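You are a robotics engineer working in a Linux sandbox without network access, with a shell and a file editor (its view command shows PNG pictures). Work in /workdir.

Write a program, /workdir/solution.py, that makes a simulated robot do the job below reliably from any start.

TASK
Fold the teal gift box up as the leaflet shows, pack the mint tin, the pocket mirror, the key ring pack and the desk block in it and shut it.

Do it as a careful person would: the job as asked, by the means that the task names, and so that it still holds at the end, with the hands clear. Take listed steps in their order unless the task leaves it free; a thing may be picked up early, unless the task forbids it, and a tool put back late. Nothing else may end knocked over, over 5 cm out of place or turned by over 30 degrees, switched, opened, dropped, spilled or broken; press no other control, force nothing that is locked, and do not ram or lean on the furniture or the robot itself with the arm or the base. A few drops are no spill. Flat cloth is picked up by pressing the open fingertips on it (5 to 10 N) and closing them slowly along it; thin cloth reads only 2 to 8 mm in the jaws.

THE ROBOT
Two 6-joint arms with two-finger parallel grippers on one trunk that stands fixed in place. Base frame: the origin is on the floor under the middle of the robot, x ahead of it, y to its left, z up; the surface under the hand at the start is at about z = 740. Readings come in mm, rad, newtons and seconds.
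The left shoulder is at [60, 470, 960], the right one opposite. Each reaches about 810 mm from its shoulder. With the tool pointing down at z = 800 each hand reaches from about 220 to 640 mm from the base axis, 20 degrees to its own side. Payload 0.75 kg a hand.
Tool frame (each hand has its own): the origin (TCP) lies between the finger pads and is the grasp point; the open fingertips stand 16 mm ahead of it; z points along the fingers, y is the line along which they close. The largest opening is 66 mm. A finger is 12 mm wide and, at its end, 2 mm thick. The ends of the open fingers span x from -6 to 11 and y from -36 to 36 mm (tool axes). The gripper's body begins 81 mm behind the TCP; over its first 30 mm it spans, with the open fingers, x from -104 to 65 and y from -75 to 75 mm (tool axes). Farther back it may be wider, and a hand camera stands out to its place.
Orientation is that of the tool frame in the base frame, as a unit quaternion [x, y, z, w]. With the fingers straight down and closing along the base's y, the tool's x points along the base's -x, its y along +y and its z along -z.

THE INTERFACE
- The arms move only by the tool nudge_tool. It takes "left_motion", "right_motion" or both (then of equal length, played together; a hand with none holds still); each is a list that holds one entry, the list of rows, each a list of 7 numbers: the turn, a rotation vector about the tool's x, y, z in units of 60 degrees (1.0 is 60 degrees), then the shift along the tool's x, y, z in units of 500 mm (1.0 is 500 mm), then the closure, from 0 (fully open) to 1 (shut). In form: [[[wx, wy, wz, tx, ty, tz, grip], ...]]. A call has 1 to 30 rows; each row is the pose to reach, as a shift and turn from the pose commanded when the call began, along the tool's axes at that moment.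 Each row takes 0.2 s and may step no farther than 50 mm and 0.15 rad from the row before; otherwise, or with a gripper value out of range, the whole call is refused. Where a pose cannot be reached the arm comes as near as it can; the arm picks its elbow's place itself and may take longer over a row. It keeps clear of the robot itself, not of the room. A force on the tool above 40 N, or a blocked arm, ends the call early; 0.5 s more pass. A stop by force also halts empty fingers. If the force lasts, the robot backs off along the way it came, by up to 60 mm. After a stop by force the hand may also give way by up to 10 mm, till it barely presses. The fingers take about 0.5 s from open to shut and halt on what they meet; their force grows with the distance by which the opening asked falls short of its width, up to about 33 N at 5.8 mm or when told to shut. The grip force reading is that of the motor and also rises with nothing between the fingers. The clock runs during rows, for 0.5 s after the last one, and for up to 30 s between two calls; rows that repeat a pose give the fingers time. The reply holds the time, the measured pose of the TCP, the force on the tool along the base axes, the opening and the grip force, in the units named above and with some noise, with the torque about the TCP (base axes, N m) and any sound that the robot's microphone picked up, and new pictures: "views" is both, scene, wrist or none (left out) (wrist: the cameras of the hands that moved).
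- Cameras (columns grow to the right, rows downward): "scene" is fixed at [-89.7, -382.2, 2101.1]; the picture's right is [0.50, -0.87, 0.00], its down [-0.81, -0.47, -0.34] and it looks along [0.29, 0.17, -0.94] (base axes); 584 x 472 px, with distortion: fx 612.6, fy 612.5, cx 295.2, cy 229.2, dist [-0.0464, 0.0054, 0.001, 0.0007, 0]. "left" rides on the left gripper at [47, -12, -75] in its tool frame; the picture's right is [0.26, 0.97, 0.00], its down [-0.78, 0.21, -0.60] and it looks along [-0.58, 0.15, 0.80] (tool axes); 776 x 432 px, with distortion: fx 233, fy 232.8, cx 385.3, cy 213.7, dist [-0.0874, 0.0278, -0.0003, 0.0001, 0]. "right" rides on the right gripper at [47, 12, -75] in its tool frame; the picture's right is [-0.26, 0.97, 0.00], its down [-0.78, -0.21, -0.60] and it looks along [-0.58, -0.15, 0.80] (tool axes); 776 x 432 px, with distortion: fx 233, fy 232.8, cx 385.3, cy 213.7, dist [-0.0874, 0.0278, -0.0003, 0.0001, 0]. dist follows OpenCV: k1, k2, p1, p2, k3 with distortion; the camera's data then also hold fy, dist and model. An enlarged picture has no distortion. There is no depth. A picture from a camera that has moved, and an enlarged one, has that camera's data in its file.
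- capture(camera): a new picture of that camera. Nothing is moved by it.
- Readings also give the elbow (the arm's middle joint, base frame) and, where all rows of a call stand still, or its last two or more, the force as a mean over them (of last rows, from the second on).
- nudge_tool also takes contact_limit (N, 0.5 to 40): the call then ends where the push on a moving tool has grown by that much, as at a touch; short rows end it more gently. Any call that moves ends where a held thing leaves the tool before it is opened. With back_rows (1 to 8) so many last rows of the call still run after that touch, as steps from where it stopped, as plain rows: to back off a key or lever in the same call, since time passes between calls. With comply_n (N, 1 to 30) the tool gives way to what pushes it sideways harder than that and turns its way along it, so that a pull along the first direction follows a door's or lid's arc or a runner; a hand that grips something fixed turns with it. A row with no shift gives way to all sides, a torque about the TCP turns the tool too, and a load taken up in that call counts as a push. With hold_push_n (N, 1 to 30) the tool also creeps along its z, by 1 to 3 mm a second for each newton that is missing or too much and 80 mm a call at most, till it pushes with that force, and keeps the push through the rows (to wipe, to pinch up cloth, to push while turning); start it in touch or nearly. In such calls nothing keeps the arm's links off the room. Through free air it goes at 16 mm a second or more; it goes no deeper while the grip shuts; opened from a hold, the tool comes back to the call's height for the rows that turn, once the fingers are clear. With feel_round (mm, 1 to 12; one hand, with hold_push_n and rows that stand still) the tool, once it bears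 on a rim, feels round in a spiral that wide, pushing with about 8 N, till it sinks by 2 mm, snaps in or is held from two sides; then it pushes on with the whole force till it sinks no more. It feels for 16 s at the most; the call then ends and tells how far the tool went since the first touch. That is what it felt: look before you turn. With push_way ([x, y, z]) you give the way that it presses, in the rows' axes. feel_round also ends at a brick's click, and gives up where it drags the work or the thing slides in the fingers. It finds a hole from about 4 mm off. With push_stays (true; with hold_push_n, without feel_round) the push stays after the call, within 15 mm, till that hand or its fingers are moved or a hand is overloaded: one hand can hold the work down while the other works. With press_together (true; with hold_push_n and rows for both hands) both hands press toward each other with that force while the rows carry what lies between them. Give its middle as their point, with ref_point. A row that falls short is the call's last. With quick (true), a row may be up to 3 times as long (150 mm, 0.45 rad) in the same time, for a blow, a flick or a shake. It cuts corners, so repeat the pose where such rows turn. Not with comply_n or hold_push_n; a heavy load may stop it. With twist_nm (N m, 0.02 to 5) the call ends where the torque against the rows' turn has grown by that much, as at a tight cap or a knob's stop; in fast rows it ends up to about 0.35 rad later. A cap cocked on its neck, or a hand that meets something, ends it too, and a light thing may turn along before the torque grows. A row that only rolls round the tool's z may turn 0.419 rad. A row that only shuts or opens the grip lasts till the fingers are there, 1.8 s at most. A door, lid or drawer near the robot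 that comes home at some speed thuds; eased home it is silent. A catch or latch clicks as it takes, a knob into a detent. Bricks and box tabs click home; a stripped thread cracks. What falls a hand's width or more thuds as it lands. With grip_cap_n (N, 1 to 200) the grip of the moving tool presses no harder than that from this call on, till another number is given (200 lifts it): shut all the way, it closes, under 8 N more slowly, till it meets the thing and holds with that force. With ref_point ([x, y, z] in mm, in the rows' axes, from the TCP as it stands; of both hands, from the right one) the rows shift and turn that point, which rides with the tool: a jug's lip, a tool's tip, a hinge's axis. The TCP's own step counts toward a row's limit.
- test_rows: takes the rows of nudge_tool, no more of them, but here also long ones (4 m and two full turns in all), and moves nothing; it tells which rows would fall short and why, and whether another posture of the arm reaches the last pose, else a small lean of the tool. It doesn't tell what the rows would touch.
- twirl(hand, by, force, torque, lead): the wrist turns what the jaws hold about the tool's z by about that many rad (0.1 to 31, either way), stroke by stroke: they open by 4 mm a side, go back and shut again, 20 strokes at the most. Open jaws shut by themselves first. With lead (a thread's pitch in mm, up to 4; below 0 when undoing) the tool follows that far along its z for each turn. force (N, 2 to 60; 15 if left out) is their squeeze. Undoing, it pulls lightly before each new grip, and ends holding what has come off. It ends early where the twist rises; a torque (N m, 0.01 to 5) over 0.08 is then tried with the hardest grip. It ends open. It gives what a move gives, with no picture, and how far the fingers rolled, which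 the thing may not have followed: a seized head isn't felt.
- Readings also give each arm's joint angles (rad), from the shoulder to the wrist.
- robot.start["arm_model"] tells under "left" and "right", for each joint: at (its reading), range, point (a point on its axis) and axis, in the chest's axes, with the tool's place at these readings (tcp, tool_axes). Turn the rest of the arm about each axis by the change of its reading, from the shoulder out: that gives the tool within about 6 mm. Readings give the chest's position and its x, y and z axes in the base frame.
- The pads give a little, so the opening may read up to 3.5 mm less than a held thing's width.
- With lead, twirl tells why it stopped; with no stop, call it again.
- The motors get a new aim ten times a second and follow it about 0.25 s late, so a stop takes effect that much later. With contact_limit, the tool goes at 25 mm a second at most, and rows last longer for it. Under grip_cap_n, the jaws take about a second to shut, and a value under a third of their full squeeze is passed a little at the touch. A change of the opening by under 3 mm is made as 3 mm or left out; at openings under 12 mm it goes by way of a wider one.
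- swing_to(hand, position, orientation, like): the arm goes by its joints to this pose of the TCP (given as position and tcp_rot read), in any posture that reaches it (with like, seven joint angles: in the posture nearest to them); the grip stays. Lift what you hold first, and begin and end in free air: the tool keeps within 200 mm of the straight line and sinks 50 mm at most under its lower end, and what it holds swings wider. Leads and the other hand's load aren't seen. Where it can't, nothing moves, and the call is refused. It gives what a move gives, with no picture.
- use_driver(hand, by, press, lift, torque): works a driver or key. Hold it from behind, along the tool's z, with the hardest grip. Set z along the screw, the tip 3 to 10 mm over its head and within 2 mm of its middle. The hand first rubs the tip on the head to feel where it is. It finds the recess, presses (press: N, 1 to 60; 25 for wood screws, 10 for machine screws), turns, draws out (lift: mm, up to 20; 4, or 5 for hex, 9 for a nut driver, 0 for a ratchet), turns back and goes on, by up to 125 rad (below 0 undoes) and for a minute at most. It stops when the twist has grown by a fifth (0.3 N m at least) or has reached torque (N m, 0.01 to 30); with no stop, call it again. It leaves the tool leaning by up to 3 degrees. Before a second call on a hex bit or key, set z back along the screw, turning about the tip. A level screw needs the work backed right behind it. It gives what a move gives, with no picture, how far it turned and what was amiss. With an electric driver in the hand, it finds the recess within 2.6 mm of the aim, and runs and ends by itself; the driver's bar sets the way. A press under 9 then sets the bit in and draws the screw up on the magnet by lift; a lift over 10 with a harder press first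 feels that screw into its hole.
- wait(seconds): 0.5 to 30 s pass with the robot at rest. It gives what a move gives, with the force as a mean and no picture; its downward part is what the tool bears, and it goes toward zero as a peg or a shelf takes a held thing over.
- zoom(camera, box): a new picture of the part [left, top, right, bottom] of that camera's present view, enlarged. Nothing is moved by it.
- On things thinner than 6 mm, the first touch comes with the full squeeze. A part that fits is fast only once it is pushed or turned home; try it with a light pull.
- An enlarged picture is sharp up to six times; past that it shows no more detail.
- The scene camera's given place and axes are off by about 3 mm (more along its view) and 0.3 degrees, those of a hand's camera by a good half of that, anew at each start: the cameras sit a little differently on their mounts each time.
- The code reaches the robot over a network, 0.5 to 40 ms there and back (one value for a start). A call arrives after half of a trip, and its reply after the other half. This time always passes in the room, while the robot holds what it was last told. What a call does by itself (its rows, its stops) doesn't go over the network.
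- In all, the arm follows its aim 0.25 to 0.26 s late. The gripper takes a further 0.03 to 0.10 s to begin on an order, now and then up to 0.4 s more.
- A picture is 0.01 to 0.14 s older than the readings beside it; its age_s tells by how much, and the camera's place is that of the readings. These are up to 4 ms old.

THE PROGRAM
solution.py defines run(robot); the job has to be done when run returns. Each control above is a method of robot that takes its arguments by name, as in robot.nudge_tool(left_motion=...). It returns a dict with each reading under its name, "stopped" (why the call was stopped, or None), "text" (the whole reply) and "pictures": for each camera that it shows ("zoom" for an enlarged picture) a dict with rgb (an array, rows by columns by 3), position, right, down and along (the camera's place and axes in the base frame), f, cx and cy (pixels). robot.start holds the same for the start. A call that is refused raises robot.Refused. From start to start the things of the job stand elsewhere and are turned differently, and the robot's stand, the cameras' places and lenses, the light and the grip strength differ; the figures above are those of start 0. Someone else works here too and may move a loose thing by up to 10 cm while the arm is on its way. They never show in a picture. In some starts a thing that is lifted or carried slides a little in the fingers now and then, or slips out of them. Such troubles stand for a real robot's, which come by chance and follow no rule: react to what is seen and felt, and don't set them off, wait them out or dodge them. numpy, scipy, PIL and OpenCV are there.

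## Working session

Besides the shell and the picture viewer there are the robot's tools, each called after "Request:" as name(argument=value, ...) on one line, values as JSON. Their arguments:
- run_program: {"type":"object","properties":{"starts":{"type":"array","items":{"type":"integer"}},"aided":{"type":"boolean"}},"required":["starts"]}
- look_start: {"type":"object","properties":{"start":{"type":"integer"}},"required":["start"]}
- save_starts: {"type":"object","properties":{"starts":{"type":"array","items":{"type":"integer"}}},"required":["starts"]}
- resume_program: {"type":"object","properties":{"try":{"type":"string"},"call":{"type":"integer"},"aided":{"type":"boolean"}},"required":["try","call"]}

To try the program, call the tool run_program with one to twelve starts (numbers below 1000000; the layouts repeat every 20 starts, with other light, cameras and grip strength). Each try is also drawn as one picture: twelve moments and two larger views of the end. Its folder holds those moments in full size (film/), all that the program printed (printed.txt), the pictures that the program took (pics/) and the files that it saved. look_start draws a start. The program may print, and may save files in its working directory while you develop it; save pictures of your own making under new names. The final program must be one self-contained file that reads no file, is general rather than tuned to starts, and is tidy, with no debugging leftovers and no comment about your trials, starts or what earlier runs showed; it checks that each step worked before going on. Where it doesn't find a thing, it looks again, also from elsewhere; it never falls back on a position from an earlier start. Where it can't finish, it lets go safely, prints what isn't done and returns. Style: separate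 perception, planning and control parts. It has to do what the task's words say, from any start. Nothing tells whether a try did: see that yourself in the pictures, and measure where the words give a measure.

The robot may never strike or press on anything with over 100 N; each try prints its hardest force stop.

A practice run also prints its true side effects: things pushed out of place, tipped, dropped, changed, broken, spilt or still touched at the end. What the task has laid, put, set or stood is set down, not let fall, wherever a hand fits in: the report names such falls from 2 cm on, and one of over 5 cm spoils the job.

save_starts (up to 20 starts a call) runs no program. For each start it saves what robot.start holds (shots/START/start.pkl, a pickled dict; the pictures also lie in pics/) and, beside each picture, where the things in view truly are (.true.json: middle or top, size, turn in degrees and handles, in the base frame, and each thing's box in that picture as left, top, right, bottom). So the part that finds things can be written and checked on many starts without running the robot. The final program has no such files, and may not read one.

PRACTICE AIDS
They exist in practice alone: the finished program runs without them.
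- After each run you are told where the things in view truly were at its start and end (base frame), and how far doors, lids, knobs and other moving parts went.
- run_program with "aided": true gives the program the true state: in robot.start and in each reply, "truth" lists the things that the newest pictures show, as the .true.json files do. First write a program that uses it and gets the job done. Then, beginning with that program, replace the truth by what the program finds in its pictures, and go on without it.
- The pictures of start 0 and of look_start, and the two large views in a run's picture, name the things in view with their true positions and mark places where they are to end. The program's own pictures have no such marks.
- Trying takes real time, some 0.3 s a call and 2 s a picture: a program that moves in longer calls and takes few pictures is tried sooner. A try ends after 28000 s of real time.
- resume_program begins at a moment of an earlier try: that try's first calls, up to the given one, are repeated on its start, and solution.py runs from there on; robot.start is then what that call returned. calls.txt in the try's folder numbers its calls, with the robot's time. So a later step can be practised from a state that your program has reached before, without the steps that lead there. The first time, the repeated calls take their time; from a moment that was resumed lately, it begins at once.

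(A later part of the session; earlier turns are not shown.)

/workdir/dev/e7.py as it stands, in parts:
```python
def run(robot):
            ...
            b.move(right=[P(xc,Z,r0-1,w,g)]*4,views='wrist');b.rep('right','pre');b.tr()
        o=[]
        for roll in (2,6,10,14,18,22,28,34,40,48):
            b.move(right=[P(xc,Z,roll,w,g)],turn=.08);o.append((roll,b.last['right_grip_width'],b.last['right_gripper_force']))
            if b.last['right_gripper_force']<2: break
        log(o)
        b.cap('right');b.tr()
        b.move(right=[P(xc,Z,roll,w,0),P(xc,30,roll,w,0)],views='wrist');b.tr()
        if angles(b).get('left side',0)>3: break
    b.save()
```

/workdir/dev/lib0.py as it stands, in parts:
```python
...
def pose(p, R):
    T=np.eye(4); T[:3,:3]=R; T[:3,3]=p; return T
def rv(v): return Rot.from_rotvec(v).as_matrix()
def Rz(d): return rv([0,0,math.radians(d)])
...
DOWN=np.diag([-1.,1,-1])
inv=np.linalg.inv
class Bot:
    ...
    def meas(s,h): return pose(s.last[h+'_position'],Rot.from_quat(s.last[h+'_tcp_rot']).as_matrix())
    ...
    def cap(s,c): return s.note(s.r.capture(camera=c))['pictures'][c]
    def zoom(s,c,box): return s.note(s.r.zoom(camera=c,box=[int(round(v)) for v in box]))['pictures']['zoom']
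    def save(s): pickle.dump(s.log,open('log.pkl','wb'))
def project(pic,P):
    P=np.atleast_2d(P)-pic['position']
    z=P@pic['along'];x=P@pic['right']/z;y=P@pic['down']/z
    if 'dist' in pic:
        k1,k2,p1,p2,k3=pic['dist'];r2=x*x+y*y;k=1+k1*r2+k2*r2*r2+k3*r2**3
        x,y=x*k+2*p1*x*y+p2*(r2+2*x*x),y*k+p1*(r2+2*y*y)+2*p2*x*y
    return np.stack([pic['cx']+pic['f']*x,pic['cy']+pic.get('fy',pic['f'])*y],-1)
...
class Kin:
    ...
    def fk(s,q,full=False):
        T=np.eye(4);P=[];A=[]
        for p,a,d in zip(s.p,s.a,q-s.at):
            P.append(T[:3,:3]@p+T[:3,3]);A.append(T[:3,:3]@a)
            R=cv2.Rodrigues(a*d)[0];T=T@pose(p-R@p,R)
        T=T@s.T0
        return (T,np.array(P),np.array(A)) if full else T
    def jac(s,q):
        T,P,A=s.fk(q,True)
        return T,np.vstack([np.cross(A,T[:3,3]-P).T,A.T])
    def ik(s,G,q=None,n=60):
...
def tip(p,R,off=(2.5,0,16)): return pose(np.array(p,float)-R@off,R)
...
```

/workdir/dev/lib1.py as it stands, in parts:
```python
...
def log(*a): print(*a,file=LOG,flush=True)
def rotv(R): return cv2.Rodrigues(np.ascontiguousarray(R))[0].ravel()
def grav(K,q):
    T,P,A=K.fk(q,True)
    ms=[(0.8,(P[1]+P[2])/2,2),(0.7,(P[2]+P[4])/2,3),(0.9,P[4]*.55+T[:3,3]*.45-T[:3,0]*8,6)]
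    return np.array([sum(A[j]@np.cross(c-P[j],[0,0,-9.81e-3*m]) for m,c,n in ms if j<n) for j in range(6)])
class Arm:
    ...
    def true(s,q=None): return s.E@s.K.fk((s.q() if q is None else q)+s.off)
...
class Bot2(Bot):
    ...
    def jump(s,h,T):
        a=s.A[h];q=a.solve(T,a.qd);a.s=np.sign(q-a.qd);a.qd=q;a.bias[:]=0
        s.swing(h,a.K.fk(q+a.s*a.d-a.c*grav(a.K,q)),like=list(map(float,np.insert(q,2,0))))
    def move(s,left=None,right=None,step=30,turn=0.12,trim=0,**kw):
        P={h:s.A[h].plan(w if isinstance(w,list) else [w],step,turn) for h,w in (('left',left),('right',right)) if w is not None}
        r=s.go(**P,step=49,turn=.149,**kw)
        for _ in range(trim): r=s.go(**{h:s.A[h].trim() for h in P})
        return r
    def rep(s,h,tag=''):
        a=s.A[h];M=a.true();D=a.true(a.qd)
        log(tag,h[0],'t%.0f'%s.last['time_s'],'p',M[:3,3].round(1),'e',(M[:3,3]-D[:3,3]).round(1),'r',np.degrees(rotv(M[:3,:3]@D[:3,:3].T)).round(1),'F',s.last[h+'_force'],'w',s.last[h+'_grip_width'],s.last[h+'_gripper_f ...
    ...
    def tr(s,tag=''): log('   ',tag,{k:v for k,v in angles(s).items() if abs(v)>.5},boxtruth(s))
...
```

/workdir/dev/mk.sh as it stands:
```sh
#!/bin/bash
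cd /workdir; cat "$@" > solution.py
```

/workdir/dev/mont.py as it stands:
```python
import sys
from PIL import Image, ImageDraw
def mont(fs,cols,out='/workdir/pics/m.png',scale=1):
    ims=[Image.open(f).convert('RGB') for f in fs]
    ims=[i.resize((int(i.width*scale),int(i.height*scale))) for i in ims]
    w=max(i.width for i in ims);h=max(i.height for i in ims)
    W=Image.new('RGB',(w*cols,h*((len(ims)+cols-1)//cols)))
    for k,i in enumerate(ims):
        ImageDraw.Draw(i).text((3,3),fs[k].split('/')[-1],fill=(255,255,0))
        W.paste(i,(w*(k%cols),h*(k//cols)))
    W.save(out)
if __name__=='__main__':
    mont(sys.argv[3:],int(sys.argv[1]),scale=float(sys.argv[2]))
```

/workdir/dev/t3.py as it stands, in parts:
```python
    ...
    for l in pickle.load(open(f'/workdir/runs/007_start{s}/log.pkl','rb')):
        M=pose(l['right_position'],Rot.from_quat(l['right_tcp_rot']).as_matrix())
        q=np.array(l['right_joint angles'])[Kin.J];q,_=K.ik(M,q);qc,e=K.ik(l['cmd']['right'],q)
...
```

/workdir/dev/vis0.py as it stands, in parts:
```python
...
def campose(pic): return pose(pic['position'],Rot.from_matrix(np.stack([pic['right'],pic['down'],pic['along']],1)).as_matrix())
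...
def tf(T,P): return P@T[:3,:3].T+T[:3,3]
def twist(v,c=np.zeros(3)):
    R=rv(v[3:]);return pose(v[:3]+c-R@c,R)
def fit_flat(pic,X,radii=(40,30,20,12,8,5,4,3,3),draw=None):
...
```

View /workdir/pics/m.png

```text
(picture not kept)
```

```bash
cd /workdir
python3 - <<'E'
exec(open('dev/lib0.py').read())
import json
st=pickle.load(open('shots/10/start.pkl','rb'))
print(st['arm_model']['right'])
K=Kin(st['arm_model']['right']);print(K.fk(np.zeros(6),True))
for s in range(20):
    T=json.load(open(f'shots/{s}/pics/000_scene.true.json'))['things']
    d={t['name']:t for t in T}
    st=pickle.load(open(f'shots/{s}/start.pkl','rb'))
    b=d.get('teal gift box');t=d.get('order tray')
    print(s,b and (b['centre'][:2],b['yaw']),t and (t['centre'][:2],t['yaw']),st['pictures']['scene']['position'].round() if hasattr(st['pictures']['scene']['position'],'round') else st['pictures']['scene']['position'],[n for n in d if 'gift box' not in n and n not in('order tray','mint tin','pocket mirror','key ring pack','desk block')])
E
```

```text
{'at': [0.92014, 0.35378, 0.0, 1.21283, 0.00052, 1.5975, 0.91473], 'range': [[-3.05433, 3.05433], [-1.81514, 1.22173], [0.0, 0.0], [0.03491, 3.10669], [-3.05433, 3.05433], [-1.8326, 2.19911], [-3.05433, 3.05433]], 'point': [[60.0, -470.0, -48.0], [60.0, -470.0, 0.0], [60.0, -470.0, 0.0], [156.8, -342.8, 260.8], [277.9, -183.7, 261.6], [338.5, -104.1, 262.0], [337.1, -106.0, 157.3]], 'axis': [[0.0, 0.0, 1.0], [-0.7957, 0.6057, 0.0], [0.0, 0.0, 0.0], [-0.7957, 0.6057, 0.0], [0.6057, 0.7957, 0.0042], [-0.7957, 0.6057, 0.0005], [-0.014, -0.0176, -0.9997]], 'slides': [False, False, False, False, False, False, False], 'tcp': [335.8, -107.7, 62.3], 'tool_axes': [[-0.9999, -0.0046, 0.0133], [-0.0048, 0.9998, -0.0176], [-0.0132, -0.0176, -0.9998]]}
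(array([[   1.  ,   -0.  ,   -0.  ,  119.62],
       [   0.  ,    1.  ,   -0.  , -470.1 ],
       [   0.  ,    0.  ,    1.  , 1759.77],
       [   0.  ,    0.  ,    0.  ,    1.  ]]), array([[  60.  , -470.  ,  912.  ],
       [  60.  , -470.  ,  960.  ],
       [ 119.59, -469.98, 1260.03],
       [ 119.63, -469.97, 1459.97],
       [ 119.65, -469.98, 1560.02],
       [ 119.65, -470.07, 1664.74]]), array([[ 0.,  0.,  1.],
       [-0.,  1.,  0.],
       [-0.,  1., -0.],
       [-0., -0.,  1.],
       [ 0.,  1.,  0.],
       [-0., -0.,  1.]]))
0 ([296.0, -215.0], -175.0) ([388.0, 152.0], 51.0) [ -90. -382. 2101.] []
1 ([315.0, -196.0], 167.0) ([350.0, 120.0], -90.0) [ -73.  169. 1626.] []
2 ([350.0, -127.0], 167.0) ([434.0, 244.0], -33.0) [ 204.  140. 1795.] []
3 ([319.0, -169.0], 170.0) ([390.0, 212.0], -103.0) [-310.  397. 1889.] []
4 ([328.0, -100.0], 165.0) ([350.0, 220.0], -90.0) [-248.  339. 1495.] ['white printed t-shirt']
5 ([289.0, -190.0], 170.0) ([350.0, 170.0], -90.0) [ -35.  178. 2062.] []
6 ([385.0, -257.0], 156.0) ([438.0, 153.0], -63.0) [ -40.  265. 1618.] []
7 ([307.0, -256.0], 175.0) ([384.0, 165.0], 136.0) [-141.  451. 1425.] []
8 ([359.0, -234.0], 151.0) ([393.0, 162.0], -143.0) [  36. -775. 1598.] []
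9 ([290.0, -250.0], -162.0) ([350.0, 120.0], -90.0) [-108. -419. 2123.] []
10 ([406.0, -191.0], 162.0) ([480.0, 217.0], -13.0) [ 236. -208. 1831.] ['white printed t-shirt']
11 ([404.0, -222.0], 163.0) ([443.0, 123.0], -80.0) [  15. -483. 2066.] []
12 ([363.0, -276.0], 180.0) ([367.0, 120.0], 95.0) [  91. -278. 1830.] ['white printed t-shirt']
13 ([417.0, -102.0], 159.0) ([450.0, 220.0], -90.0) [ 143. -589. 1630.] []
14 ([384.0, -36.0], -177.0) ([400.0, 270.0], -90.0) [ 291.  348. 1753.] ['white printed t-shirt']
15 ([377.0, -240.0], -164.0) ([349.0, 87.0], -89.0) [-372.  573. 1632.] ['white printed t-shirt']
16 ([347.0, -155.0], 168.0) ([326.0, 209.0], -173.0) [ 155. -410. 1772.] []
17 ([373.0, -258.0], -179.0) ([420.0, 87.0], -108.0) [   9. -302. 2116.] []
18 ([305.0, -254.0], 178.0) ([400.0, 149.0], -14.0) [  98. -252. 1833.] []
19 ([384.0, -186.0], -168.0) ([350.0, 170.0], -90.0) [ 117. -336. 1832.] []
```

```bash
cd /workdir; cat > dev/lib2.py <<'E'
import glob, os
from scipy.optimize import least_squares
SH={'left':np.array([60,470,960.]),'right':np.array([60,-470,960.])}
def lean(az,t,yaw):
    # tool pointing down, fingers tilted by t deg toward azimuth az; yaw = azimuth of the tool's -x
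    a=math.radians(az);return rv(np.array([math.sin(a),-math.cos(a),0])*math.radians(t))@Rz(yaw)@DOWN
def az_of(h,p): return math.degrees(math.atan2(p[1]-SH[h][1],p[0]-SH[h][0]))
def park(h):
    s=1 if h=='left' else -1
    return pose([300,s*330,980],lean(0,0,-s*30))
def calibrate(b,B):
    O=[]
    for h in ('right','left'):
        a=b.A[h];s=1 if h=='right' else -1;o='left' if h=='right' else 'right'
        b.jump(o,park(o))
        c=B[:3,3]
        yy=min(c[1],-60) if h=='right' else max(c[1]+110,-20)
        V=[(330,yy,150,0,0,0),(300,yy-s*120,130,0,0,s*60),(400,yy-s*40,120,30,s*90,s*90),(320,yy-s*110,220,15,s*180,s*20),(390,yy+s*10,100,25,s*60,s*10),(300,yy,110,25,s*90,s*50)]
        for i,(x,y,z,t,az,yaw) in enumerate(V):
            T=pose([x,y,740+z],lean(az,t,yaw))
            try: b.move(**{h:[T,T]},step=45,turn=.14)
            except RuntimeError as e: log(e);continue
            pic=b.cap(h);Mt=inv(b.meas(h))@campose(pic);q=a.q()
            X,n,e=fit_flat(pic,inv(a.true()@Mt)@B)
            if n<40: log('bad view',h,i);continue
            O.append((h,q,Mt,X,np.linalg.cholesky(inv(fit_flat.info[3]+np.diag([.5**2]*3+[.002**2]*3))).T))
            def res(x,raw=False):
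                Bx=B@twist(np.r_[x[24:26],0,0,0,x[26]]);R=[]
                for hh,q,Mt,X,Wt in O:
                    k=0 if hh=='right' else 12
                    E=inv(b.A[hh].K.fk(q+x[k:k+6])@Mt@twist(x[k+6:k+12]))@Bx@inv(X);c=np.array([0,0,100.])
                    e=np.r_[tf(E,c[None])[0]-c,rotv(E[:3,:3])];R.append(e if raw else Wt@e)
                if raw: return np.array(R)
                return np.r_[np.ravel(R),x/sig]
            sig=np.r_[np.tile([.04]*6+[1.5]*3+[.004]*3,2),1,1,.005]
            if i in (0,len(V)-1):
                x=least_squares(res,np.zeros(27),x_scale=sig).x
                b.A['right'].off=x[:6];b.A['left'].off=x[12:18]
                b.A['right'].mount=twist(x[6:12]);b.A['left'].mount=twist(x[18:24])
    log('cal',np.degrees(x[:6]),x[6:9],np.degrees(x[12:18]),x[18:21],x[24:26],np.degrees(x[26]));log(res(x,True)[:,:3].std(0),np.degrees(res(x,True)[:,3:].std(0)))
    return B@twist(np.r_[x[24:26],0,0,0,x[26]])
PIV={'right side':(96.5,0),'left side':(-96.5,0),'front wall':(0,-101.5),'back wall':(0,101.5)}
def truthB(b):
    T={t['name'].replace('teal gift box','').strip():t for t in b.last['truth']}
    L=[(v,T[k]['pivot'][:2]) for k,v in PIV.items() if k in T]
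    if '' in T: L.append(((0,0),T['']['centre'][:2]))
    P,Q=np.array([l[0] for l in L],float),np.array([l[1] for l in L],float)
    H=(P-P.mean(0)).T@(Q-Q.mean(0));a=math.degrees(math.atan2(H[0,1]-H[1,0],H[0,0]+H[1,1]))
    if len(L)<3: a=T['']['yaw']
    R=Rz(a);return pose([*(Q.mean(0)-R[:2,:2]@P.mean(0)),740],R)
def look(b,tag='',half=260):
    u=project(b.scene,b.B[:3,3]+[0,0,30])[0];h,w=b.scene['rgb'].shape[:2]
    hw=half*b.scene['f']/np.linalg.norm(b.B[:3,3]-b.scene['position']);hh=hw*h/w
    x=min(max(u[0],hw),w-hw);y=min(max(u[1],hh),h-hh)
    b.zoom('scene',[x-hw,y-hh,x+hw,y+hh]);b.tr(tag)
def ckpt(b,name):
    r,l=b.r,b.log;b.r=None;b.log=[]
    pickle.dump(b,open(f'ck_{name}.pkl','wb'));b.r,b.log=r,l;log('CKPT',name,b.last['time_s'])
def begin(robot):
    if 'arm_model' in robot.start and robot.start['time_s']==0:
        b=Bot2(robot);b.scene=robot.start['pictures']['scene'];b.stage='start';return b
    for f in sorted(glob.glob('/workdir/runs/*/ck_*.pkl'))[::-1]:
        b=pickle.load(open(f,'rb'))
        if abs(b.last['time_s']-robot.start['time_s'])<1.5 and all(np.allclose(b.last[k],robot.start[k],atol=.5) for k in ('left_position','right_position')):
            b.r=robot;b.stage=os.path.basename(f)[3:-4];log('resumed',f);return b
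    raise RuntimeError('no checkpoint')
E
cat > dev/e9.py <<'E'
def run(robot):
    b=begin(robot)
    if b.stage=='start':
        b.B=calibrate(b,truthB(b))
        b.jump('left',park('left'));ckpt(b,'cal')
    B=b.B;RB=B[:3,:3];yaw=math.degrees(math.atan2(RB[1,0],RB[0,0]))-180
    W=lambda x,y,z:(B@[x,y,z,1])[:3]
    RH=lean(yaw-90,45,yaw-90)
    H=lambda z:(tip(W(0,-70,z),RH,(-6,0,16)),0)
    b.move(left=[H(100),H(15),H(15)],trim=1);b.rep('left')
    b.move(left=H(-18),step=8);b.rep('left')
    R=lean(0,0,yaw+90)
    def P(x,z): return (tip(W(x,-20,z),R,(2.5,0,16)),1)
    b.move(right=[P(160,120),P(160,10),P(160,10)],trim=1);b.rep('right')
    b.move(right=[P(160,-4),P(152,-4)],step=6);b.rep('right')
    b.move(right=[P(140,-4)]*2,step=6);b.rep('right');look(b)
    for th in (5,10,20,30,45,60,75,90):
        a=math.radians(th)
        b.move(right=[P(96.5+49.7*math.cos(a)-6,49.7*math.sin(a)-2)]*2,step=6);b.rep('right',th);b.rep('left');look(b)
    b.move(right=[P(150,50)]*2,step=10);look(b)
    b.save()
E
dev/mk.sh dev/lib0.py dev/vis0.py dev/lib1.py dev/lib2.py dev/e9.py
cat > dev/o.sh <<'E'
#!/bin/bash
cd /workdir; d=$(ls -d runs/* | tail -1); echo $d; cut -c1-${1:-200} $d/out.txt
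E
chmod +x dev/o.sh
```

```text
(no output)
```

Request:
run_program(starts=[10], aided=true)

```text
start 10: the program crashed; ended at 31 s after 27 calls; force stops 0; side effects: none; picture: runs/015_start10/film.png
truly, at the start (base frame, mm): teal gift box middle [406.0, -191.0, 741.0], turned 162.0 degrees; mint tin middle [429.0, 176.0, 752.0], turned -10.0 degrees; teal gift box inside top [405.0, -192.0, 743.0], turned 162.0 degrees; pocket mirror middle [531.0, 258.0, 752.0], turned 7.0 degrees; key ring pack middle [451.0, 276.0, 752.0], turned -16.0 degrees; desk block middle [507.0, 157.0, 752.0], turned -17.0 degrees; teal gift box right side middle [290.0, -153.0, 741.0], turned to 0.0 degrees (shut 90.0, open 0.0); teal gift box right front ear middle [329.0, -32.0, 741.0], turned to -0.0 degrees (shut 90.0, open 0.0); teal gift box front wall middle [445.0, -70.0, 741.0], turned to -0.0 degrees (shut 90.0, open 0.0); teal gift box wall top middle [454.0, -43.0, 741.0], turned to -0.0 degrees (shut 90.0, open 0.0); order tray middle [480.0, 217.0, 744.0], turned -13.0 degrees; teal gift box inner wall middle [462.0, -17.0, 741.0], turned to 0.0 degrees (shut 90.0, open 0.0); teal gift box right back ear middle [251.0, -273.0, 741.0], turned to 0.0 degrees (shut 90.0, open 0.0); teal gift box back wall middle [366.0, -311.0, 741.0], turned to -0.0 degrees (shut 90.0, open 0.0); white printed t-shirt middle [536.0, 465.0, 764.0], its own corners (two of the hem, then the upper outer ends) [[529.0, 495.0, 741.0], [517.0, 473.0, 741.0], [560.0, 416.0, 741.0], [456.0, 481.0, 747.0]], the middle of its top edge [597.0, 466.0, 750.0], 23% lying open; teal gift box left side middle [521.0, -228.0, 741.0], turned to 0.0 degrees (shut 90.0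, open 0.0)
truly, at the end (base frame, mm): teal gift box middle [406.0, -191.0, 741.0], turned 162.0 degrees; mint tin middle [429.0, 176.0, 752.0], turned -10.0 degrees; teal gift box inside top [405.0, -192.0, 743.0], turned 162.0 degrees; pocket mirror middle [531.0, 258.0, 752.0], turned 7.0 degrees; key ring pack middle [451.0, 276.0, 752.0], turned -16.0 degrees; desk block middle [507.0, 157.0, 752.0], turned -17.0 degrees; teal gift box back wall middle [366.0, -311.0, 741.0], turned to -0.0 degrees (shut 90.0, open 0.0); teal gift box right back ear middle [251.0, -273.0, 741.0], turned to 0.0 degrees (shut 90.0, open 0.0); teal gift box lid middle [329.0, -427.0, 741.0], turned to 0.0 degrees (shut 90.0, open 0.0); teal gift box right lid wing middle [222.0, -396.0, 741.0], turned to 0.0 degrees (shut 90.0, open 0.0); teal gift box right side middle [290.0, -153.0, 741.0], turned to 0.0 degrees (shut 90.0, open 0.0); teal gift box left back ear middle [482.0, -348.0, 741.0], turned to 0.0 degrees (shut 90.0, open 0.0); teal gift box left lid wing middle [434.0, -465.0, 741.0], turned to 0.0 degrees (shut 90.0, open 0.0); teal gift box lid flap middle [293.0, -538.0, 741.0], turned to 0.0 degrees (shut 90.0, open 0.0); order tray middle [480.0, 217.0, 744.0], turned -13.0 degrees; teal gift box left side middle [521.0, -228.0, 741.0], turned to 0.0 degrees (shut 90.0, open 0.0)
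truly, parts that move: teal gift box right side turns from 90 (shut) to 0 (open) degrees: 0 at the start, 0 to 0 on the way, 0 at the end; teal gift box right front ear turns from 90 (shut) to 0 (open) degrees: -0 at the start, -0 to -0 on the way, -0 at the end; teal gift box front wall turns from 90 (shut) to 0 (open) degrees: -0 at the start, -0 to -0 on the way, -0 at the end; teal gift box wall top turns from 90 (shut) to 0 (open) degrees: -0 at the start, -0 to -0 on the way, -0 at the end; teal gift box inner wall turns from 90 (shut) to 0 (open) degrees: 0 at the start, 0 to 0 on the way, 0 at the end; teal gift box right back ear turns from 90 (shut) to 0 (open) degrees: 0 at the start, 0 to 0 on the way, 0 at the end; teal gift box back wall turns from 90 (shut) to 0 (open) degrees: -0 at the start, -0 to -0 on the way, -0 at the end; teal gift box left side turns from 90 (shut) to 0 (open) degrees: 0 at the start, 0 to 0 on the way, 0 at the end
Traceback (most recent call last):
  File "solution.py", line 318, in run
    b.jump('left',park('left'));ckpt(b,'cal')
                                ~~~~^^^^^^^^^
  File "solution.py", line 305, in ckpt
    pickle.dump(b,open(f'ck_{name}.pkl','wb'));b.r,b.log=r,l;log('CKPT',name,b.last['time_s'])
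    ~~~~~~~~~~~^^^^^^^^^^^^^^^^^^^^^^^^^^^^^^^
_pickle.PicklingError: Can't pickle <class '<run_path>.Bot2'>: import of module '<run_path>' failed
```

```bash
cd /workdir; dev/o.sh
```

```text
runs/015_start10
cal [ 0.    0.13 -0.3   0.18  0.06  0.18] [ 0.62 -0.31 -1.2 ] [ 0.69  0.07  0.12 -2.1  -1.04  2.93] [ 0.04 -1.8   0.74] [-0.66 -0.49] -0.11090870249967774
[0.23 0.53 0.44] [0.14 0.06 0.06]
```

```bash
cd /workdir; python3 - <<'E'
s=open('dev/lib2.py').read()
i=s.index('def ckpt')
s=s[:i]+'''def ckpt(b,name):
    d={k:v for k,v in vars(b).items() if k not in('r','log','A')}
    d['A']={h:({k:v for k,v in vars(a).items() if k not in('b','K')},vars(a.K)) for h,a in b.A.items()}
    pickle.dump(d,open(f'ck_{name}.pkl','wb'));log('CKPT',name,b.last['time_s'])
def begin(robot):
    if robot.start['time_s']==0:
        b=Bot2(robot);b.scene=robot.start['pictures']['scene'];b.stage='start';return b
    for f in sorted(glob.glob('/workdir/runs/*/ck_*.pkl'))[::-1]:
        d=pickle.load(open(f,'rb'))
        if abs(d['last']['time_s']-robot.start['time_s'])<1.5 and all(np.allclose(d['last'][k],robot.start[k],atol=.5) for k in ('left_position','right_position')):
            b=Bot2.__new__(Bot2);A=d.pop('A');vars(b).update(d);b.r=robot;b.log=[];b.A={}
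            for h,(v,k) in A.items():
                a=b.A[h]=Arm.__new__(Arm);vars(a).update(v);a.b=b;a.K=Kin.__new__(Kin);vars(a.K).update(k)
            b.stage=os.path.basename(f)[3:-4];log('resumed',f);return b
    raise RuntimeError('no checkpoint')
'''
open('dev/lib2.py','w').write(s)
E
dev/mk.sh dev/lib0.py dev/vis0.py dev/lib1.py dev/lib2.py dev/e9.py
```

```text
(no output)
```

Request:
run_program(starts=[10], aided=true)

```text
start 10: the program crashed; ended at 31 s after 27 calls; force stops 0; side effects: none; picture: runs/016_start10/film.png
truly, at the start (base frame, mm): teal gift box middle [406.0, -191.0, 741.0], turned 162.0 degrees; mint tin middle [429.0, 176.0, 752.0], turned -10.0 degrees; teal gift box inside top [405.0, -192.0, 743.0], turned 162.0 degrees; pocket mirror middle [531.0, 258.0, 752.0], turned 7.0 degrees; key ring pack middle [451.0, 276.0, 752.0], turned -16.0 degrees; desk block middle [507.0, 157.0, 752.0], turned -17.0 degrees; teal gift box right side middle [290.0, -153.0, 741.0], turned to 0.0 degrees (shut 90.0, open 0.0); teal gift box right front ear middle [329.0, -32.0, 741.0], turned to -0.0 degrees (shut 90.0, open 0.0); teal gift box front wall middle [445.0, -70.0, 741.0], turned to -0.0 degrees (shut 90.0, open 0.0); teal gift box wall top middle [454.0, -43.0, 741.0], turned to -0.0 degrees (shut 90.0, open 0.0); order tray middle [480.0, 217.0, 744.0], turned -13.0 degrees; teal gift box inner wall middle [462.0, -17.0, 741.0], turned to 0.0 degrees (shut 90.0, open 0.0); teal gift box right back ear middle [251.0, -273.0, 741.0], turned to 0.0 degrees (shut 90.0, open 0.0); teal gift box back wall middle [366.0, -311.0, 741.0], turned to -0.0 degrees (shut 90.0, open 0.0); white printed t-shirt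 middle [536.0, 465.0, 764.0], its own corners (two of the hem, then the upper outer ends) [[529.0, 495.0, 741.0], [517.0, 473.0, 741.0], [560.0, 416.0, 741.0], [456.0, 481.0, 747.0]], the middle of its top edge [597.0, 466.0, 750.0], 23% lying open; teal gift box left side middle [521.0, -228.0, 741.0], turned to 0.0 degrees (shut 90.0, open 0.0)
truly, at the end (base frame, mm): teal gift box middle [406.0, -191.0, 741.0], turned 162.0 degrees; mint tin middle [429.0, 176.0, 752.0], turned -10.0 degrees; teal gift box inside top [405.0, -192.0, 743.0], turned 162.0 degrees; pocket mirror middle [531.0, 258.0, 752.0], turned 7.0 degrees; key ring pack middle [451.0, 276.0, 752.0], turned -16.0 degrees; desk block middle [507.0, 157.0, 752.0], turned -17.0 degrees; teal gift box back wall middle [366.0, -311.0, 741.0], turned to -0.0 degrees (shut 90.0, open 0.0); teal gift box right back ear middle [251.0, -273.0, 741.0], turned to 0.0 degrees (shut 90.0, open 0.0); teal gift box lid middle [329.0, -427.0, 741.0], turned to 0.0 degrees (shut 90.0, open 0.0); teal gift box right lid wing middle [222.0, -396.0, 741.0], turned to 0.0 degrees (shut 90.0, open 0.0); teal gift box right side middle [290.0, -153.0, 741.0], turned to 0.0 degrees (shut 90.0, open 0.0); teal gift box left back ear middle [482.0, -348.0, 741.0], turned to 0.0 degrees (shut 90.0, open 0.0); teal gift box left lid wing middle [434.0, -465.0, 741.0], turned to 0.0 degrees (shut 90.0, open 0.0); teal gift box lid flap middle [293.0, -538.0, 741.0], turned to 0.0 degrees (shut 90.0, open 0.0); order tray middle [480.0, 217.0, 744.0], turned -13.0 degrees; teal gift box left side middle [521.0, -228.0, 741.0], turned to 0.0 degrees (shut 90.0, open 0.0)
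truly, parts that move: teal gift box right side turns from 90 (shut) to 0 (open) degrees: 0 at the start, 0 to 0 on the way, 0 at the end; teal gift box right front ear turns from 90 (shut) to 0 (open) degrees: -0 at the start, -0 to -0 on the way, -0 at the end; teal gift box front wall turns from 90 (shut) to 0 (open) degrees: -0 at the start, -0 to -0 on the way, -0 at the end; teal gift box wall top turns from 90 (shut) to 0 (open) degrees: -0 at the start, -0 to -0 on the way, -0 at the end; teal gift box inner wall turns from 90 (shut) to 0 (open) degrees: 0 at the start, 0 to 0 on the way, 0 at the end; teal gift box right back ear turns from 90 (shut) to 0 (open) degrees: 0 at the start, 0 to 0 on the way, 0 at the end; teal gift box back wall turns from 90 (shut) to 0 (open) degrees: -0 at the start, -0 to -0 on the way, -0 at the end; teal gift box left side turns from 90 (shut) to 0 (open) degrees: 0 at the start, 0 to 0 on the way, 0 at the end
Traceback (most recent call last):
  File "solution.py", line 327, in run
    b.move(left=[H(100),H(15),H(15)],trim=1);b.rep('left')
    ~~~~~~^^^^^^^^^^^^^^^^^^^^^^^^^^^^^^^^^^
  File "solution.py", line 234, in move
    P={h:s.A[h].plan(w if isinstance(w,list) else [w],step,turn) for h,w in (('left',left),('right',right)) if w is not None}
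         ~~~~~~~~~~~^^^^^^^^^^^^^^^^^^^^^^^^^^^^^^^^^^^^^^^^^^^^
  File "solution.py", line 213, in plan
    q=s.solve(pose(A[:3,3]+(B[:3,3]-A[:3,3])*i/n,A[:3,:3]@rv(d*i/n)),s.qd)
  File "solution.py", line 204, in solve
    if e>1: raise RuntimeError(f'unreachable {s.h} {T[:3,3]} {e} {q}')
            ^^^^^^^^^^^^^^^^^^^^^^^^^^^^^^^^^^^^^^^^^^^^^^^^^^^^^^^^^^
RuntimeError: unreachable left [ 433.05 -109.27  847.07] 65.69928423904587 [ 0.82  1.22  0.22  0.71  1.24 -1.18]
```

```bash
cd /workdir; dev/o.sh; cat $(ls -d runs/* | tail -1)/calls.txt | cut -c1-80 | sed -n 24,30p
```

```text
runs/016_start10
cal [ 0.02  0.09 -0.25  0.17  0.04  0.2 ] [ 0.68 -0.33 -1.21] [ 0.7   0.08  0.11 -2.1  -1.04  2.93] [ 0.18 -1.85  0.67] [-0.58 -0.46] -0.10523860153273704
[0.28 0.56 0.42] [0.15 0.06 0.06]
CKPT cal 31.0
24 27.0 s capture
25 28.8 s nudge_tool
26 28.8 s capture
27 31.0 s swing_to
```

```bash
cd /workdir; cat > dev/dry.py <<'E'
# dry run of solution.py from a checkpoint: kinematics only.  usage: dry.py runs/NNN/ck_x.pkl
import sys,pickle,os,numpy as np
ck=os.path.abspath(sys.argv[1]);os.makedirs('/tmp/dry',exist_ok=True);os.chdir('/tmp/dry')
g={};exec(open('/workdir/solution.py').read(),g)
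d=pickle.load(open(ck,'rb'))
class R:
    start=d['last']
    def __getattr__(s,n): return lambda **k:{'stopped':None,'pictures':{'zoom':None,'left':None,'right':None,'scene':None}}
def note(s,r):
    for h,a in s.A.items():
        T=a.K.fk(a.qd);s.last[h+'_position']=T[:3,3];s.last[h+'_tcp_rot']=g['Rot'].from_matrix(T[:3,:3]).as_quat();s.last[h+'_joint angles']=np.insert(a.qd,2,0)
    return r
g['Bot'].note=note;g['DRY']=True
g['run'](R());print('dry ok')
E
sed -i 's/RH=lean(yaw-90,45,yaw-90)/az=az_of("left",W(0,-70,0));RH=lean(az,42,az)/; s/\[H(100),H(15)/[H(60),H(15)/' dev/e9.py
dev/mk.sh dev/lib0.py dev/vis0.py dev/lib1.py dev/lib2.py dev/e9.py; python3 dev/dry.py runs/016_start10/ck_cal.pkl 2>&1 | tail -3
```

```text
dry ok
```

Request:
resume_program(try="016_start10", call=27, aided=true)

```text
start 10: the program ran to its end; ended at 53 s after 26 calls; force stops 0; side effects: gift box is still touched; picture: runs/017_start10/film.png
truly, at the start (base frame, mm): teal gift box middle [406.0, -191.0, 741.0], turned 162.0 degrees; mint tin middle [429.0, 176.0, 752.0], turned -10.0 degrees; teal gift box inside top [405.0, -192.0, 743.0], turned 162.0 degrees; pocket mirror middle [531.0, 258.0, 752.0], turned 7.0 degrees; key ring pack middle [451.0, 276.0, 752.0], turned -16.0 degrees; desk block middle [507.0, 157.0, 752.0], turned -17.0 degrees; teal gift box right side middle [290.0, -153.0, 741.0], turned to 0.0 degrees (shut 90.0, open 0.0); teal gift box right front ear middle [329.0, -32.0, 741.0], turned to -0.0 degrees (shut 90.0, open 0.0); teal gift box front wall middle [445.0, -70.0, 741.0], turned to -0.0 degrees (shut 90.0, open 0.0); teal gift box wall top middle [454.0, -43.0, 741.0], turned to -0.0 degrees (shut 90.0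, open 0.0); order tray middle [480.0, 217.0, 744.0], turned -13.0 degrees; teal gift box inner wall middle [462.0, -17.0, 741.0], turned to 0.0 degrees (shut 90.0, open 0.0); teal gift box right back ear middle [251.0, -273.0, 741.0], turned to 0.0 degrees (shut 90.0, open 0.0); teal gift box back wall middle [366.0, -311.0, 741.0], turned to -0.0 degrees (shut 90.0, open 0.0); white printed t-shirt middle [536.0, 465.0, 764.0], its own corners (two of the hem, then the upper outer ends) [[529.0, 495.0, 741.0], [517.0, 473.0, 741.0], [560.0, 416.0, 741.0], [456.0, 481.0, 747.0]], the middle of its top edge [597.0, 466.0, 750.0], 23% lying open; teal gift box left side middle [521.0, -228.0, 741.0], turned to 0.0 degrees (shut 90.0, open 0.0)
truly, at the end (base frame, mm): teal gift box middle [412.0, -202.0, 741.0], turned 161.0 degrees; mint tin middle [429.0, 176.0, 752.0], turned -10.0 degrees; teal gift box inside top [411.0, -204.0, 743.0], turned 161.0 degrees; pocket mirror middle [531.0, 258.0, 752.0], turned 7.0 degrees; key ring pack middle [451.0, 276.0, 752.0], turned -16.0 degrees; desk block middle [507.0, 157.0, 752.0], turned -17.0 degrees; teal gift box front wall middle [452.0, -82.0, 742.0], turned to 0.0 degrees (shut 90.0, open 0.0); teal gift box wall top middle [462.0, -55.0, 742.0], turned to -0.0 degrees (shut 90.0, open 0.0); teal gift box right side middle [296.0, -163.0, 742.0], turned to 0.0 degrees (shut 90.0, open 0.0); teal gift box inner wall middle [470.0, -29.0, 742.0], turned to -0.0 degrees (shut 90.0, open 0.0); teal gift box right front ear middle [338.0, -43.0, 742.0], turned to 0.0 degrees (shut 90.0, open 0.0); teal gift box left front ear middle [568.0, -121.0, 742.0], turned to 0.0 degrees (shut 90.0, open 0.0); teal gift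 box left side middle [527.0, -241.0, 742.0], turned to 0.0 degrees (shut 90.0, open 0.0); teal gift box right back ear middle [256.0, -283.0, 742.0], turned to 0.0 degrees (shut 90.0, open 0.0); teal gift box back wall middle [371.0, -322.0, 741.0], turned to -0.0 degrees (shut 90.0, open 0.0); teal gift box left back ear middle [486.0, -361.0, 742.0], turned to 0.0 degrees (shut 90.0, open 0.0)
truly, parts that move: teal gift box right side turns from 90 (shut) to 0 (open) degrees: 0 at the start, 0 to 0 on the way, 0 at the end; teal gift box right front ear turns from 90 (shut) to 0 (open) degrees: -0 at the start, -0 to -0 on the way, 0 at the end; teal gift box front wall turns from 90 (shut) to 0 (open) degrees: -0 at the start, -0 to -0 on the way, 0 at the end; teal gift box wall top turns from 90 (shut) to 0 (open) degrees: -0 at the start, -0 to -0 on the way, -0 at the end; teal gift box inner wall turns from 90 (shut) to 0 (open) degrees: 0 at the start, 0 to 0 on the way, -0 at the end; teal gift box right back ear turns from 90 (shut) to 0 (open) degrees: 0 at the start, 0 to 0 on the way, 0 at the end; teal gift box back wall turns from 90 (shut) to 0 (open) degrees: -0 at the start, -0 to -0 on the way, -0 at the end; teal gift box left side turns from 90 (shut) to 0 (open) degrees: 0 at the start, 0 to 0 on the way, 0 at the end
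```

```bash
cd /workdir; dev/o.sh
```

```text
runs/017_start10
resumed /workdir/runs/016_start10/ck_cal.pkl
 l t36 p [ 419.1 -112.1  763.8] e [-1.1 -0.9  1. ] r [-0.3 -0.4 -0.3] F [0.3, -0.9, 2.2] w 66.0 0.0
 l t38 p [ 426.2 -124.6  760.1] e [  6.  -13.4  30.2] r [-3.4 -2.  -0.1] F [-2.0, 2.1, 12.2] w 66.0 0.1
 r t42 p [ 262.2 -117.5  766.8] e [0.8 1.6 0.8] r [0.3 0.1 0.1] F [-1.6, -3.4, 1.4] w 0.0 24.8
 r t43 p [ 262.6 -117.5  756.1] e [-6.4  4.2  4.1] r [0.4 0.5 0.2] F [-7.3, -4.0, 10.0] w 0.0 24.9
 r t45 p [ 263.1 -117.6  756.1] e [-17.3   7.8   4.1] r [0.5 0.6 0.4] F [-8.1, -4.0, 9.2] w 0.0 24.9
     {} [([412.0, -202.0, 741.0], 161.0, 0)]
5 r t45 p [ 264.2 -117.5  756.3] e [-16.2   7.9  -2. ] r [0.3 0.7 0.7] F [-7.4, -3.4, 9.5] w 0.0 24.6
 l t45 p [ 428.1 -124.3  759.8] e [  7.9 -13.1  29.9] r [-3.5 -2.3 -0.3] F [-0.1, 2.1, 11.4] w 66.0 0.0
     {} [([412.0, -202.0, 741.0], 161.0, 0)]
10 r t46 p [ 275.3 -124.5  756.7] e [-5.5  1.1 -5.9] r [-0.1  0.4 -0.6] F [-1.5, -1.7, 0.9] w 0.0 24.8
 l t46 p [ 428.1 -124.4  759.8] e [  7.9 -13.2  29.9] r [-3.5 -2.2 -0.1] F [-0.2, 0.7, 11.0] w 66.0 0.1
     {} [([412.0, -202.0, 741.0], 161.0, 0)]
20 r t47 p [ 275.4 -124.3  756.8] e [ -7.6   2.  -14.2] r [-0.1  0.4 -0.6] F [-1.0, -1.8, 1.3] w 0.0 25.3
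 l t47 p [ 428.1 -124.5  759.8] e [  7.9 -13.3  29.9] r [-3.5 -2.2 -0.1] F [0.0, 0.5, 11.8] w 66.0 0.0
     {} [([412.0, -202.0, 741.0], 161.0, 0)]
30 r t48 p [ 275.5 -124.2  756.8] e [-10.9   3.2 -22. ] r [ 0.1  0.4 -0.6] F [-1.5, -2.4, 1.3] w 0.0 24.9
 l t48 p [ 428.  -124.5  759.8] e [  7.8 -13.3  29.9] r [-3.5 -2.2 -0.1] F [-0.1, 0.1, 11.3] w 66.0 0.0
     {} [([412.0, -202.0, 741.0], 161.0, 0)]
45 r t48 p [ 275.6 -124.1  756.9] e [-18.3   5.8 -32.2] r [ 0.1  0.4 -0.6] F [-2.1, -2.2, 0.3] w 0.0 24.9
 l t48 p [ 427.9 -124.6  759.8] e [  7.7 -13.4  29.9] r [-3.5 -2.3 -0.3] F [0.5, 1.1, 11.8] w 66.0 0.1
     {} [([412.0, -202.0, 741.0], 161.0, 0)]
60 r t49 p [ 275.7 -124.   756.9] e [-28.    9.1 -40.1] r [ 0.1  0.4 -0.6] F [-1.6, -1.5, 0.5] w 0.0 24.9
 l t49 p [ 427.9 -124.6  759.8] e [  7.7 -13.4  29.9] r [-3.5 -2.3 -0.3] F [-0.3, 0.0, 11.8] w 66.0 0.1
     {} [([412.0, -202.0, 741.0], 161.0, 0)]
75 r t50 p [ 275.8 -124.   757. ] e [-39.3  12.9 -45. ] r [ 0.1  0.4 -0.6] F [-0.9, -2.1, -0.1] w 0.0 24.9
 l t50 p [ 427.8 -124.7  759.8] e [  7.6 -13.5  29.9] r [-3.5 -2.3 -0.3] F [-0.3, 0.8, 11.7] w 66.0 0.0
     {} [([412.0, -202.0, 741.0], 161.0, 0)]
90 r t51 p [ 275.8 -123.9  756.9] e [-51.5  17.  -46.8] r [ 0.1  0.4 -0.6] F [-0.9, -2.1, -0.2] w 0.0 24.5
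 l t51 p [ 427.8 -124.7  759.8] e [  7.6 -13.5  29.9] r [-3.5 -2.3 -0.3] F [0.6, 1.5, 11.7] w 66.0 0.0
     {} [([412.0, -202.0, 741.0], 161.0, 0)]
     {} [([412.0, -202.0, 741.0], 161.0, 0)]
```

```bash
cd /workdir; ls runs/017_start10/pics; python3 dev/mont.py 2 1 $(ls runs/017_start10/pics/*zoom.png | sed -n '1p;4p')
```

```text
043_zoom.json
043_zoom.png
045_zoom.json
045_zoom.png
047_zoom.json
047_zoom.png
050_zoom.json
050_zoom.png
052_zoom.json
052_zoom.png
054_zoom.json
054_zoom.png
056_zoom.json
056_zoom.png
058_zoom.json
058_zoom.png
060_zoom.json
060_zoom.png
063_zoom.json
063_zoom.png
```

View /workdir/pics/m.png

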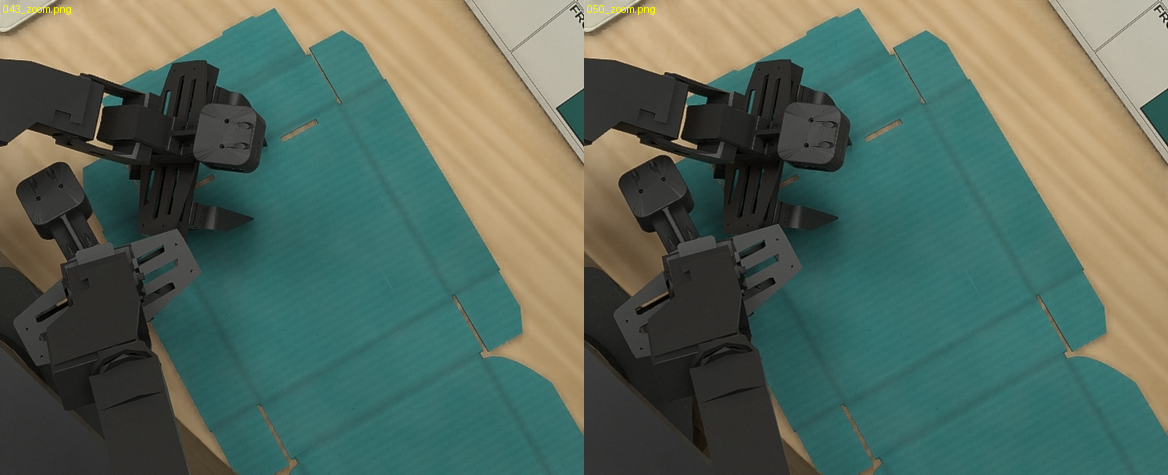

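```bash
cd /workdir; cat > dev/t4.py <<'E'
import sys,os,glob
os.chdir('/tmp');exec(open('/workdir/dev/lib0.py').read());exec(open('/workdir/dev/lib1.py').read())
st=pickle.load(open('/workdir/shots/10/start.pkl','rb'))
rows=[]
for run,hs in (('014',['right']),('013',['right']),('012',['right']),('017',['left'])):
  for h in hs:
    K=Kin(st['arm_model'][h]);prev=None
    for l in pickle.load(open(glob.glob(f'/workdir/runs/{run}_*/log.pkl')[0],'rb')):
        if h+'_position' not in l or l.get('pictures',{}).get('zoom') is not None: continue
        M=pose(l[h+'_position'],Rot.from_quat(l[h+'_tcp_rot']).as_matrix())
        q=K.ik(M,np.array(l[h+'_joint angles'])[Kin.J])[0];qc=K.ik(l['cmd'][h],q)[0]
        T,J=K.jac(q);tau=J.T@np.r_[np.array(l[h+'_force'])/1000,l[h+'_moment']]
        rows.append((np.degrees(q-qc),tau,grav(K,q),run))
E=np.array([r[0] for r in rows]);Tq=np.array([r[1] for r in rows]);G=np.array([r[2] for r in rows])
ok=np.abs(E).max(1)<12
for j in range(6):
    A=np.stack([Tq[:,j],G[:,j],np.ones(len(E))],1);w=ok*1.
    for _ in range(20):
        x=np.linalg.lstsq(A*w[:,None],E[:,j]*w,rcond=None)[0];r=E[:,j]-A@x;w=ok/np.sqrt(1+(r/.1)**2)
    print(j,'deg/Nm',x.round(3),'mad',np.median(np.abs(r)).round(3),'tau range',Tq[:,j].min().round(2),Tq[:,j].max().round(2))
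E
python3 dev/t4.py
```

```text
0 deg/Nm [0.53 0.   0.01] mad 0.208 tau range -0.9 1.16
1 deg/Nm [ 0.19 -0.02  0.85] mad 0.25 tau range -11.55 1.55
2 deg/Nm [ 0.25  0.49 -1.1 ] mad 0.206 tau range -4.72 1.79
3 deg/Nm [0.48 0.85 0.08] mad 0.162 tau range -0.28 0.64
4 deg/Nm [ 0.57  0.32 -0.03] mad 0.319 tau range -1.65 4.1
5 deg/Nm [ 1.07 24.36 -0.  ] mad 0.167 tau range -0.25 0.42
```

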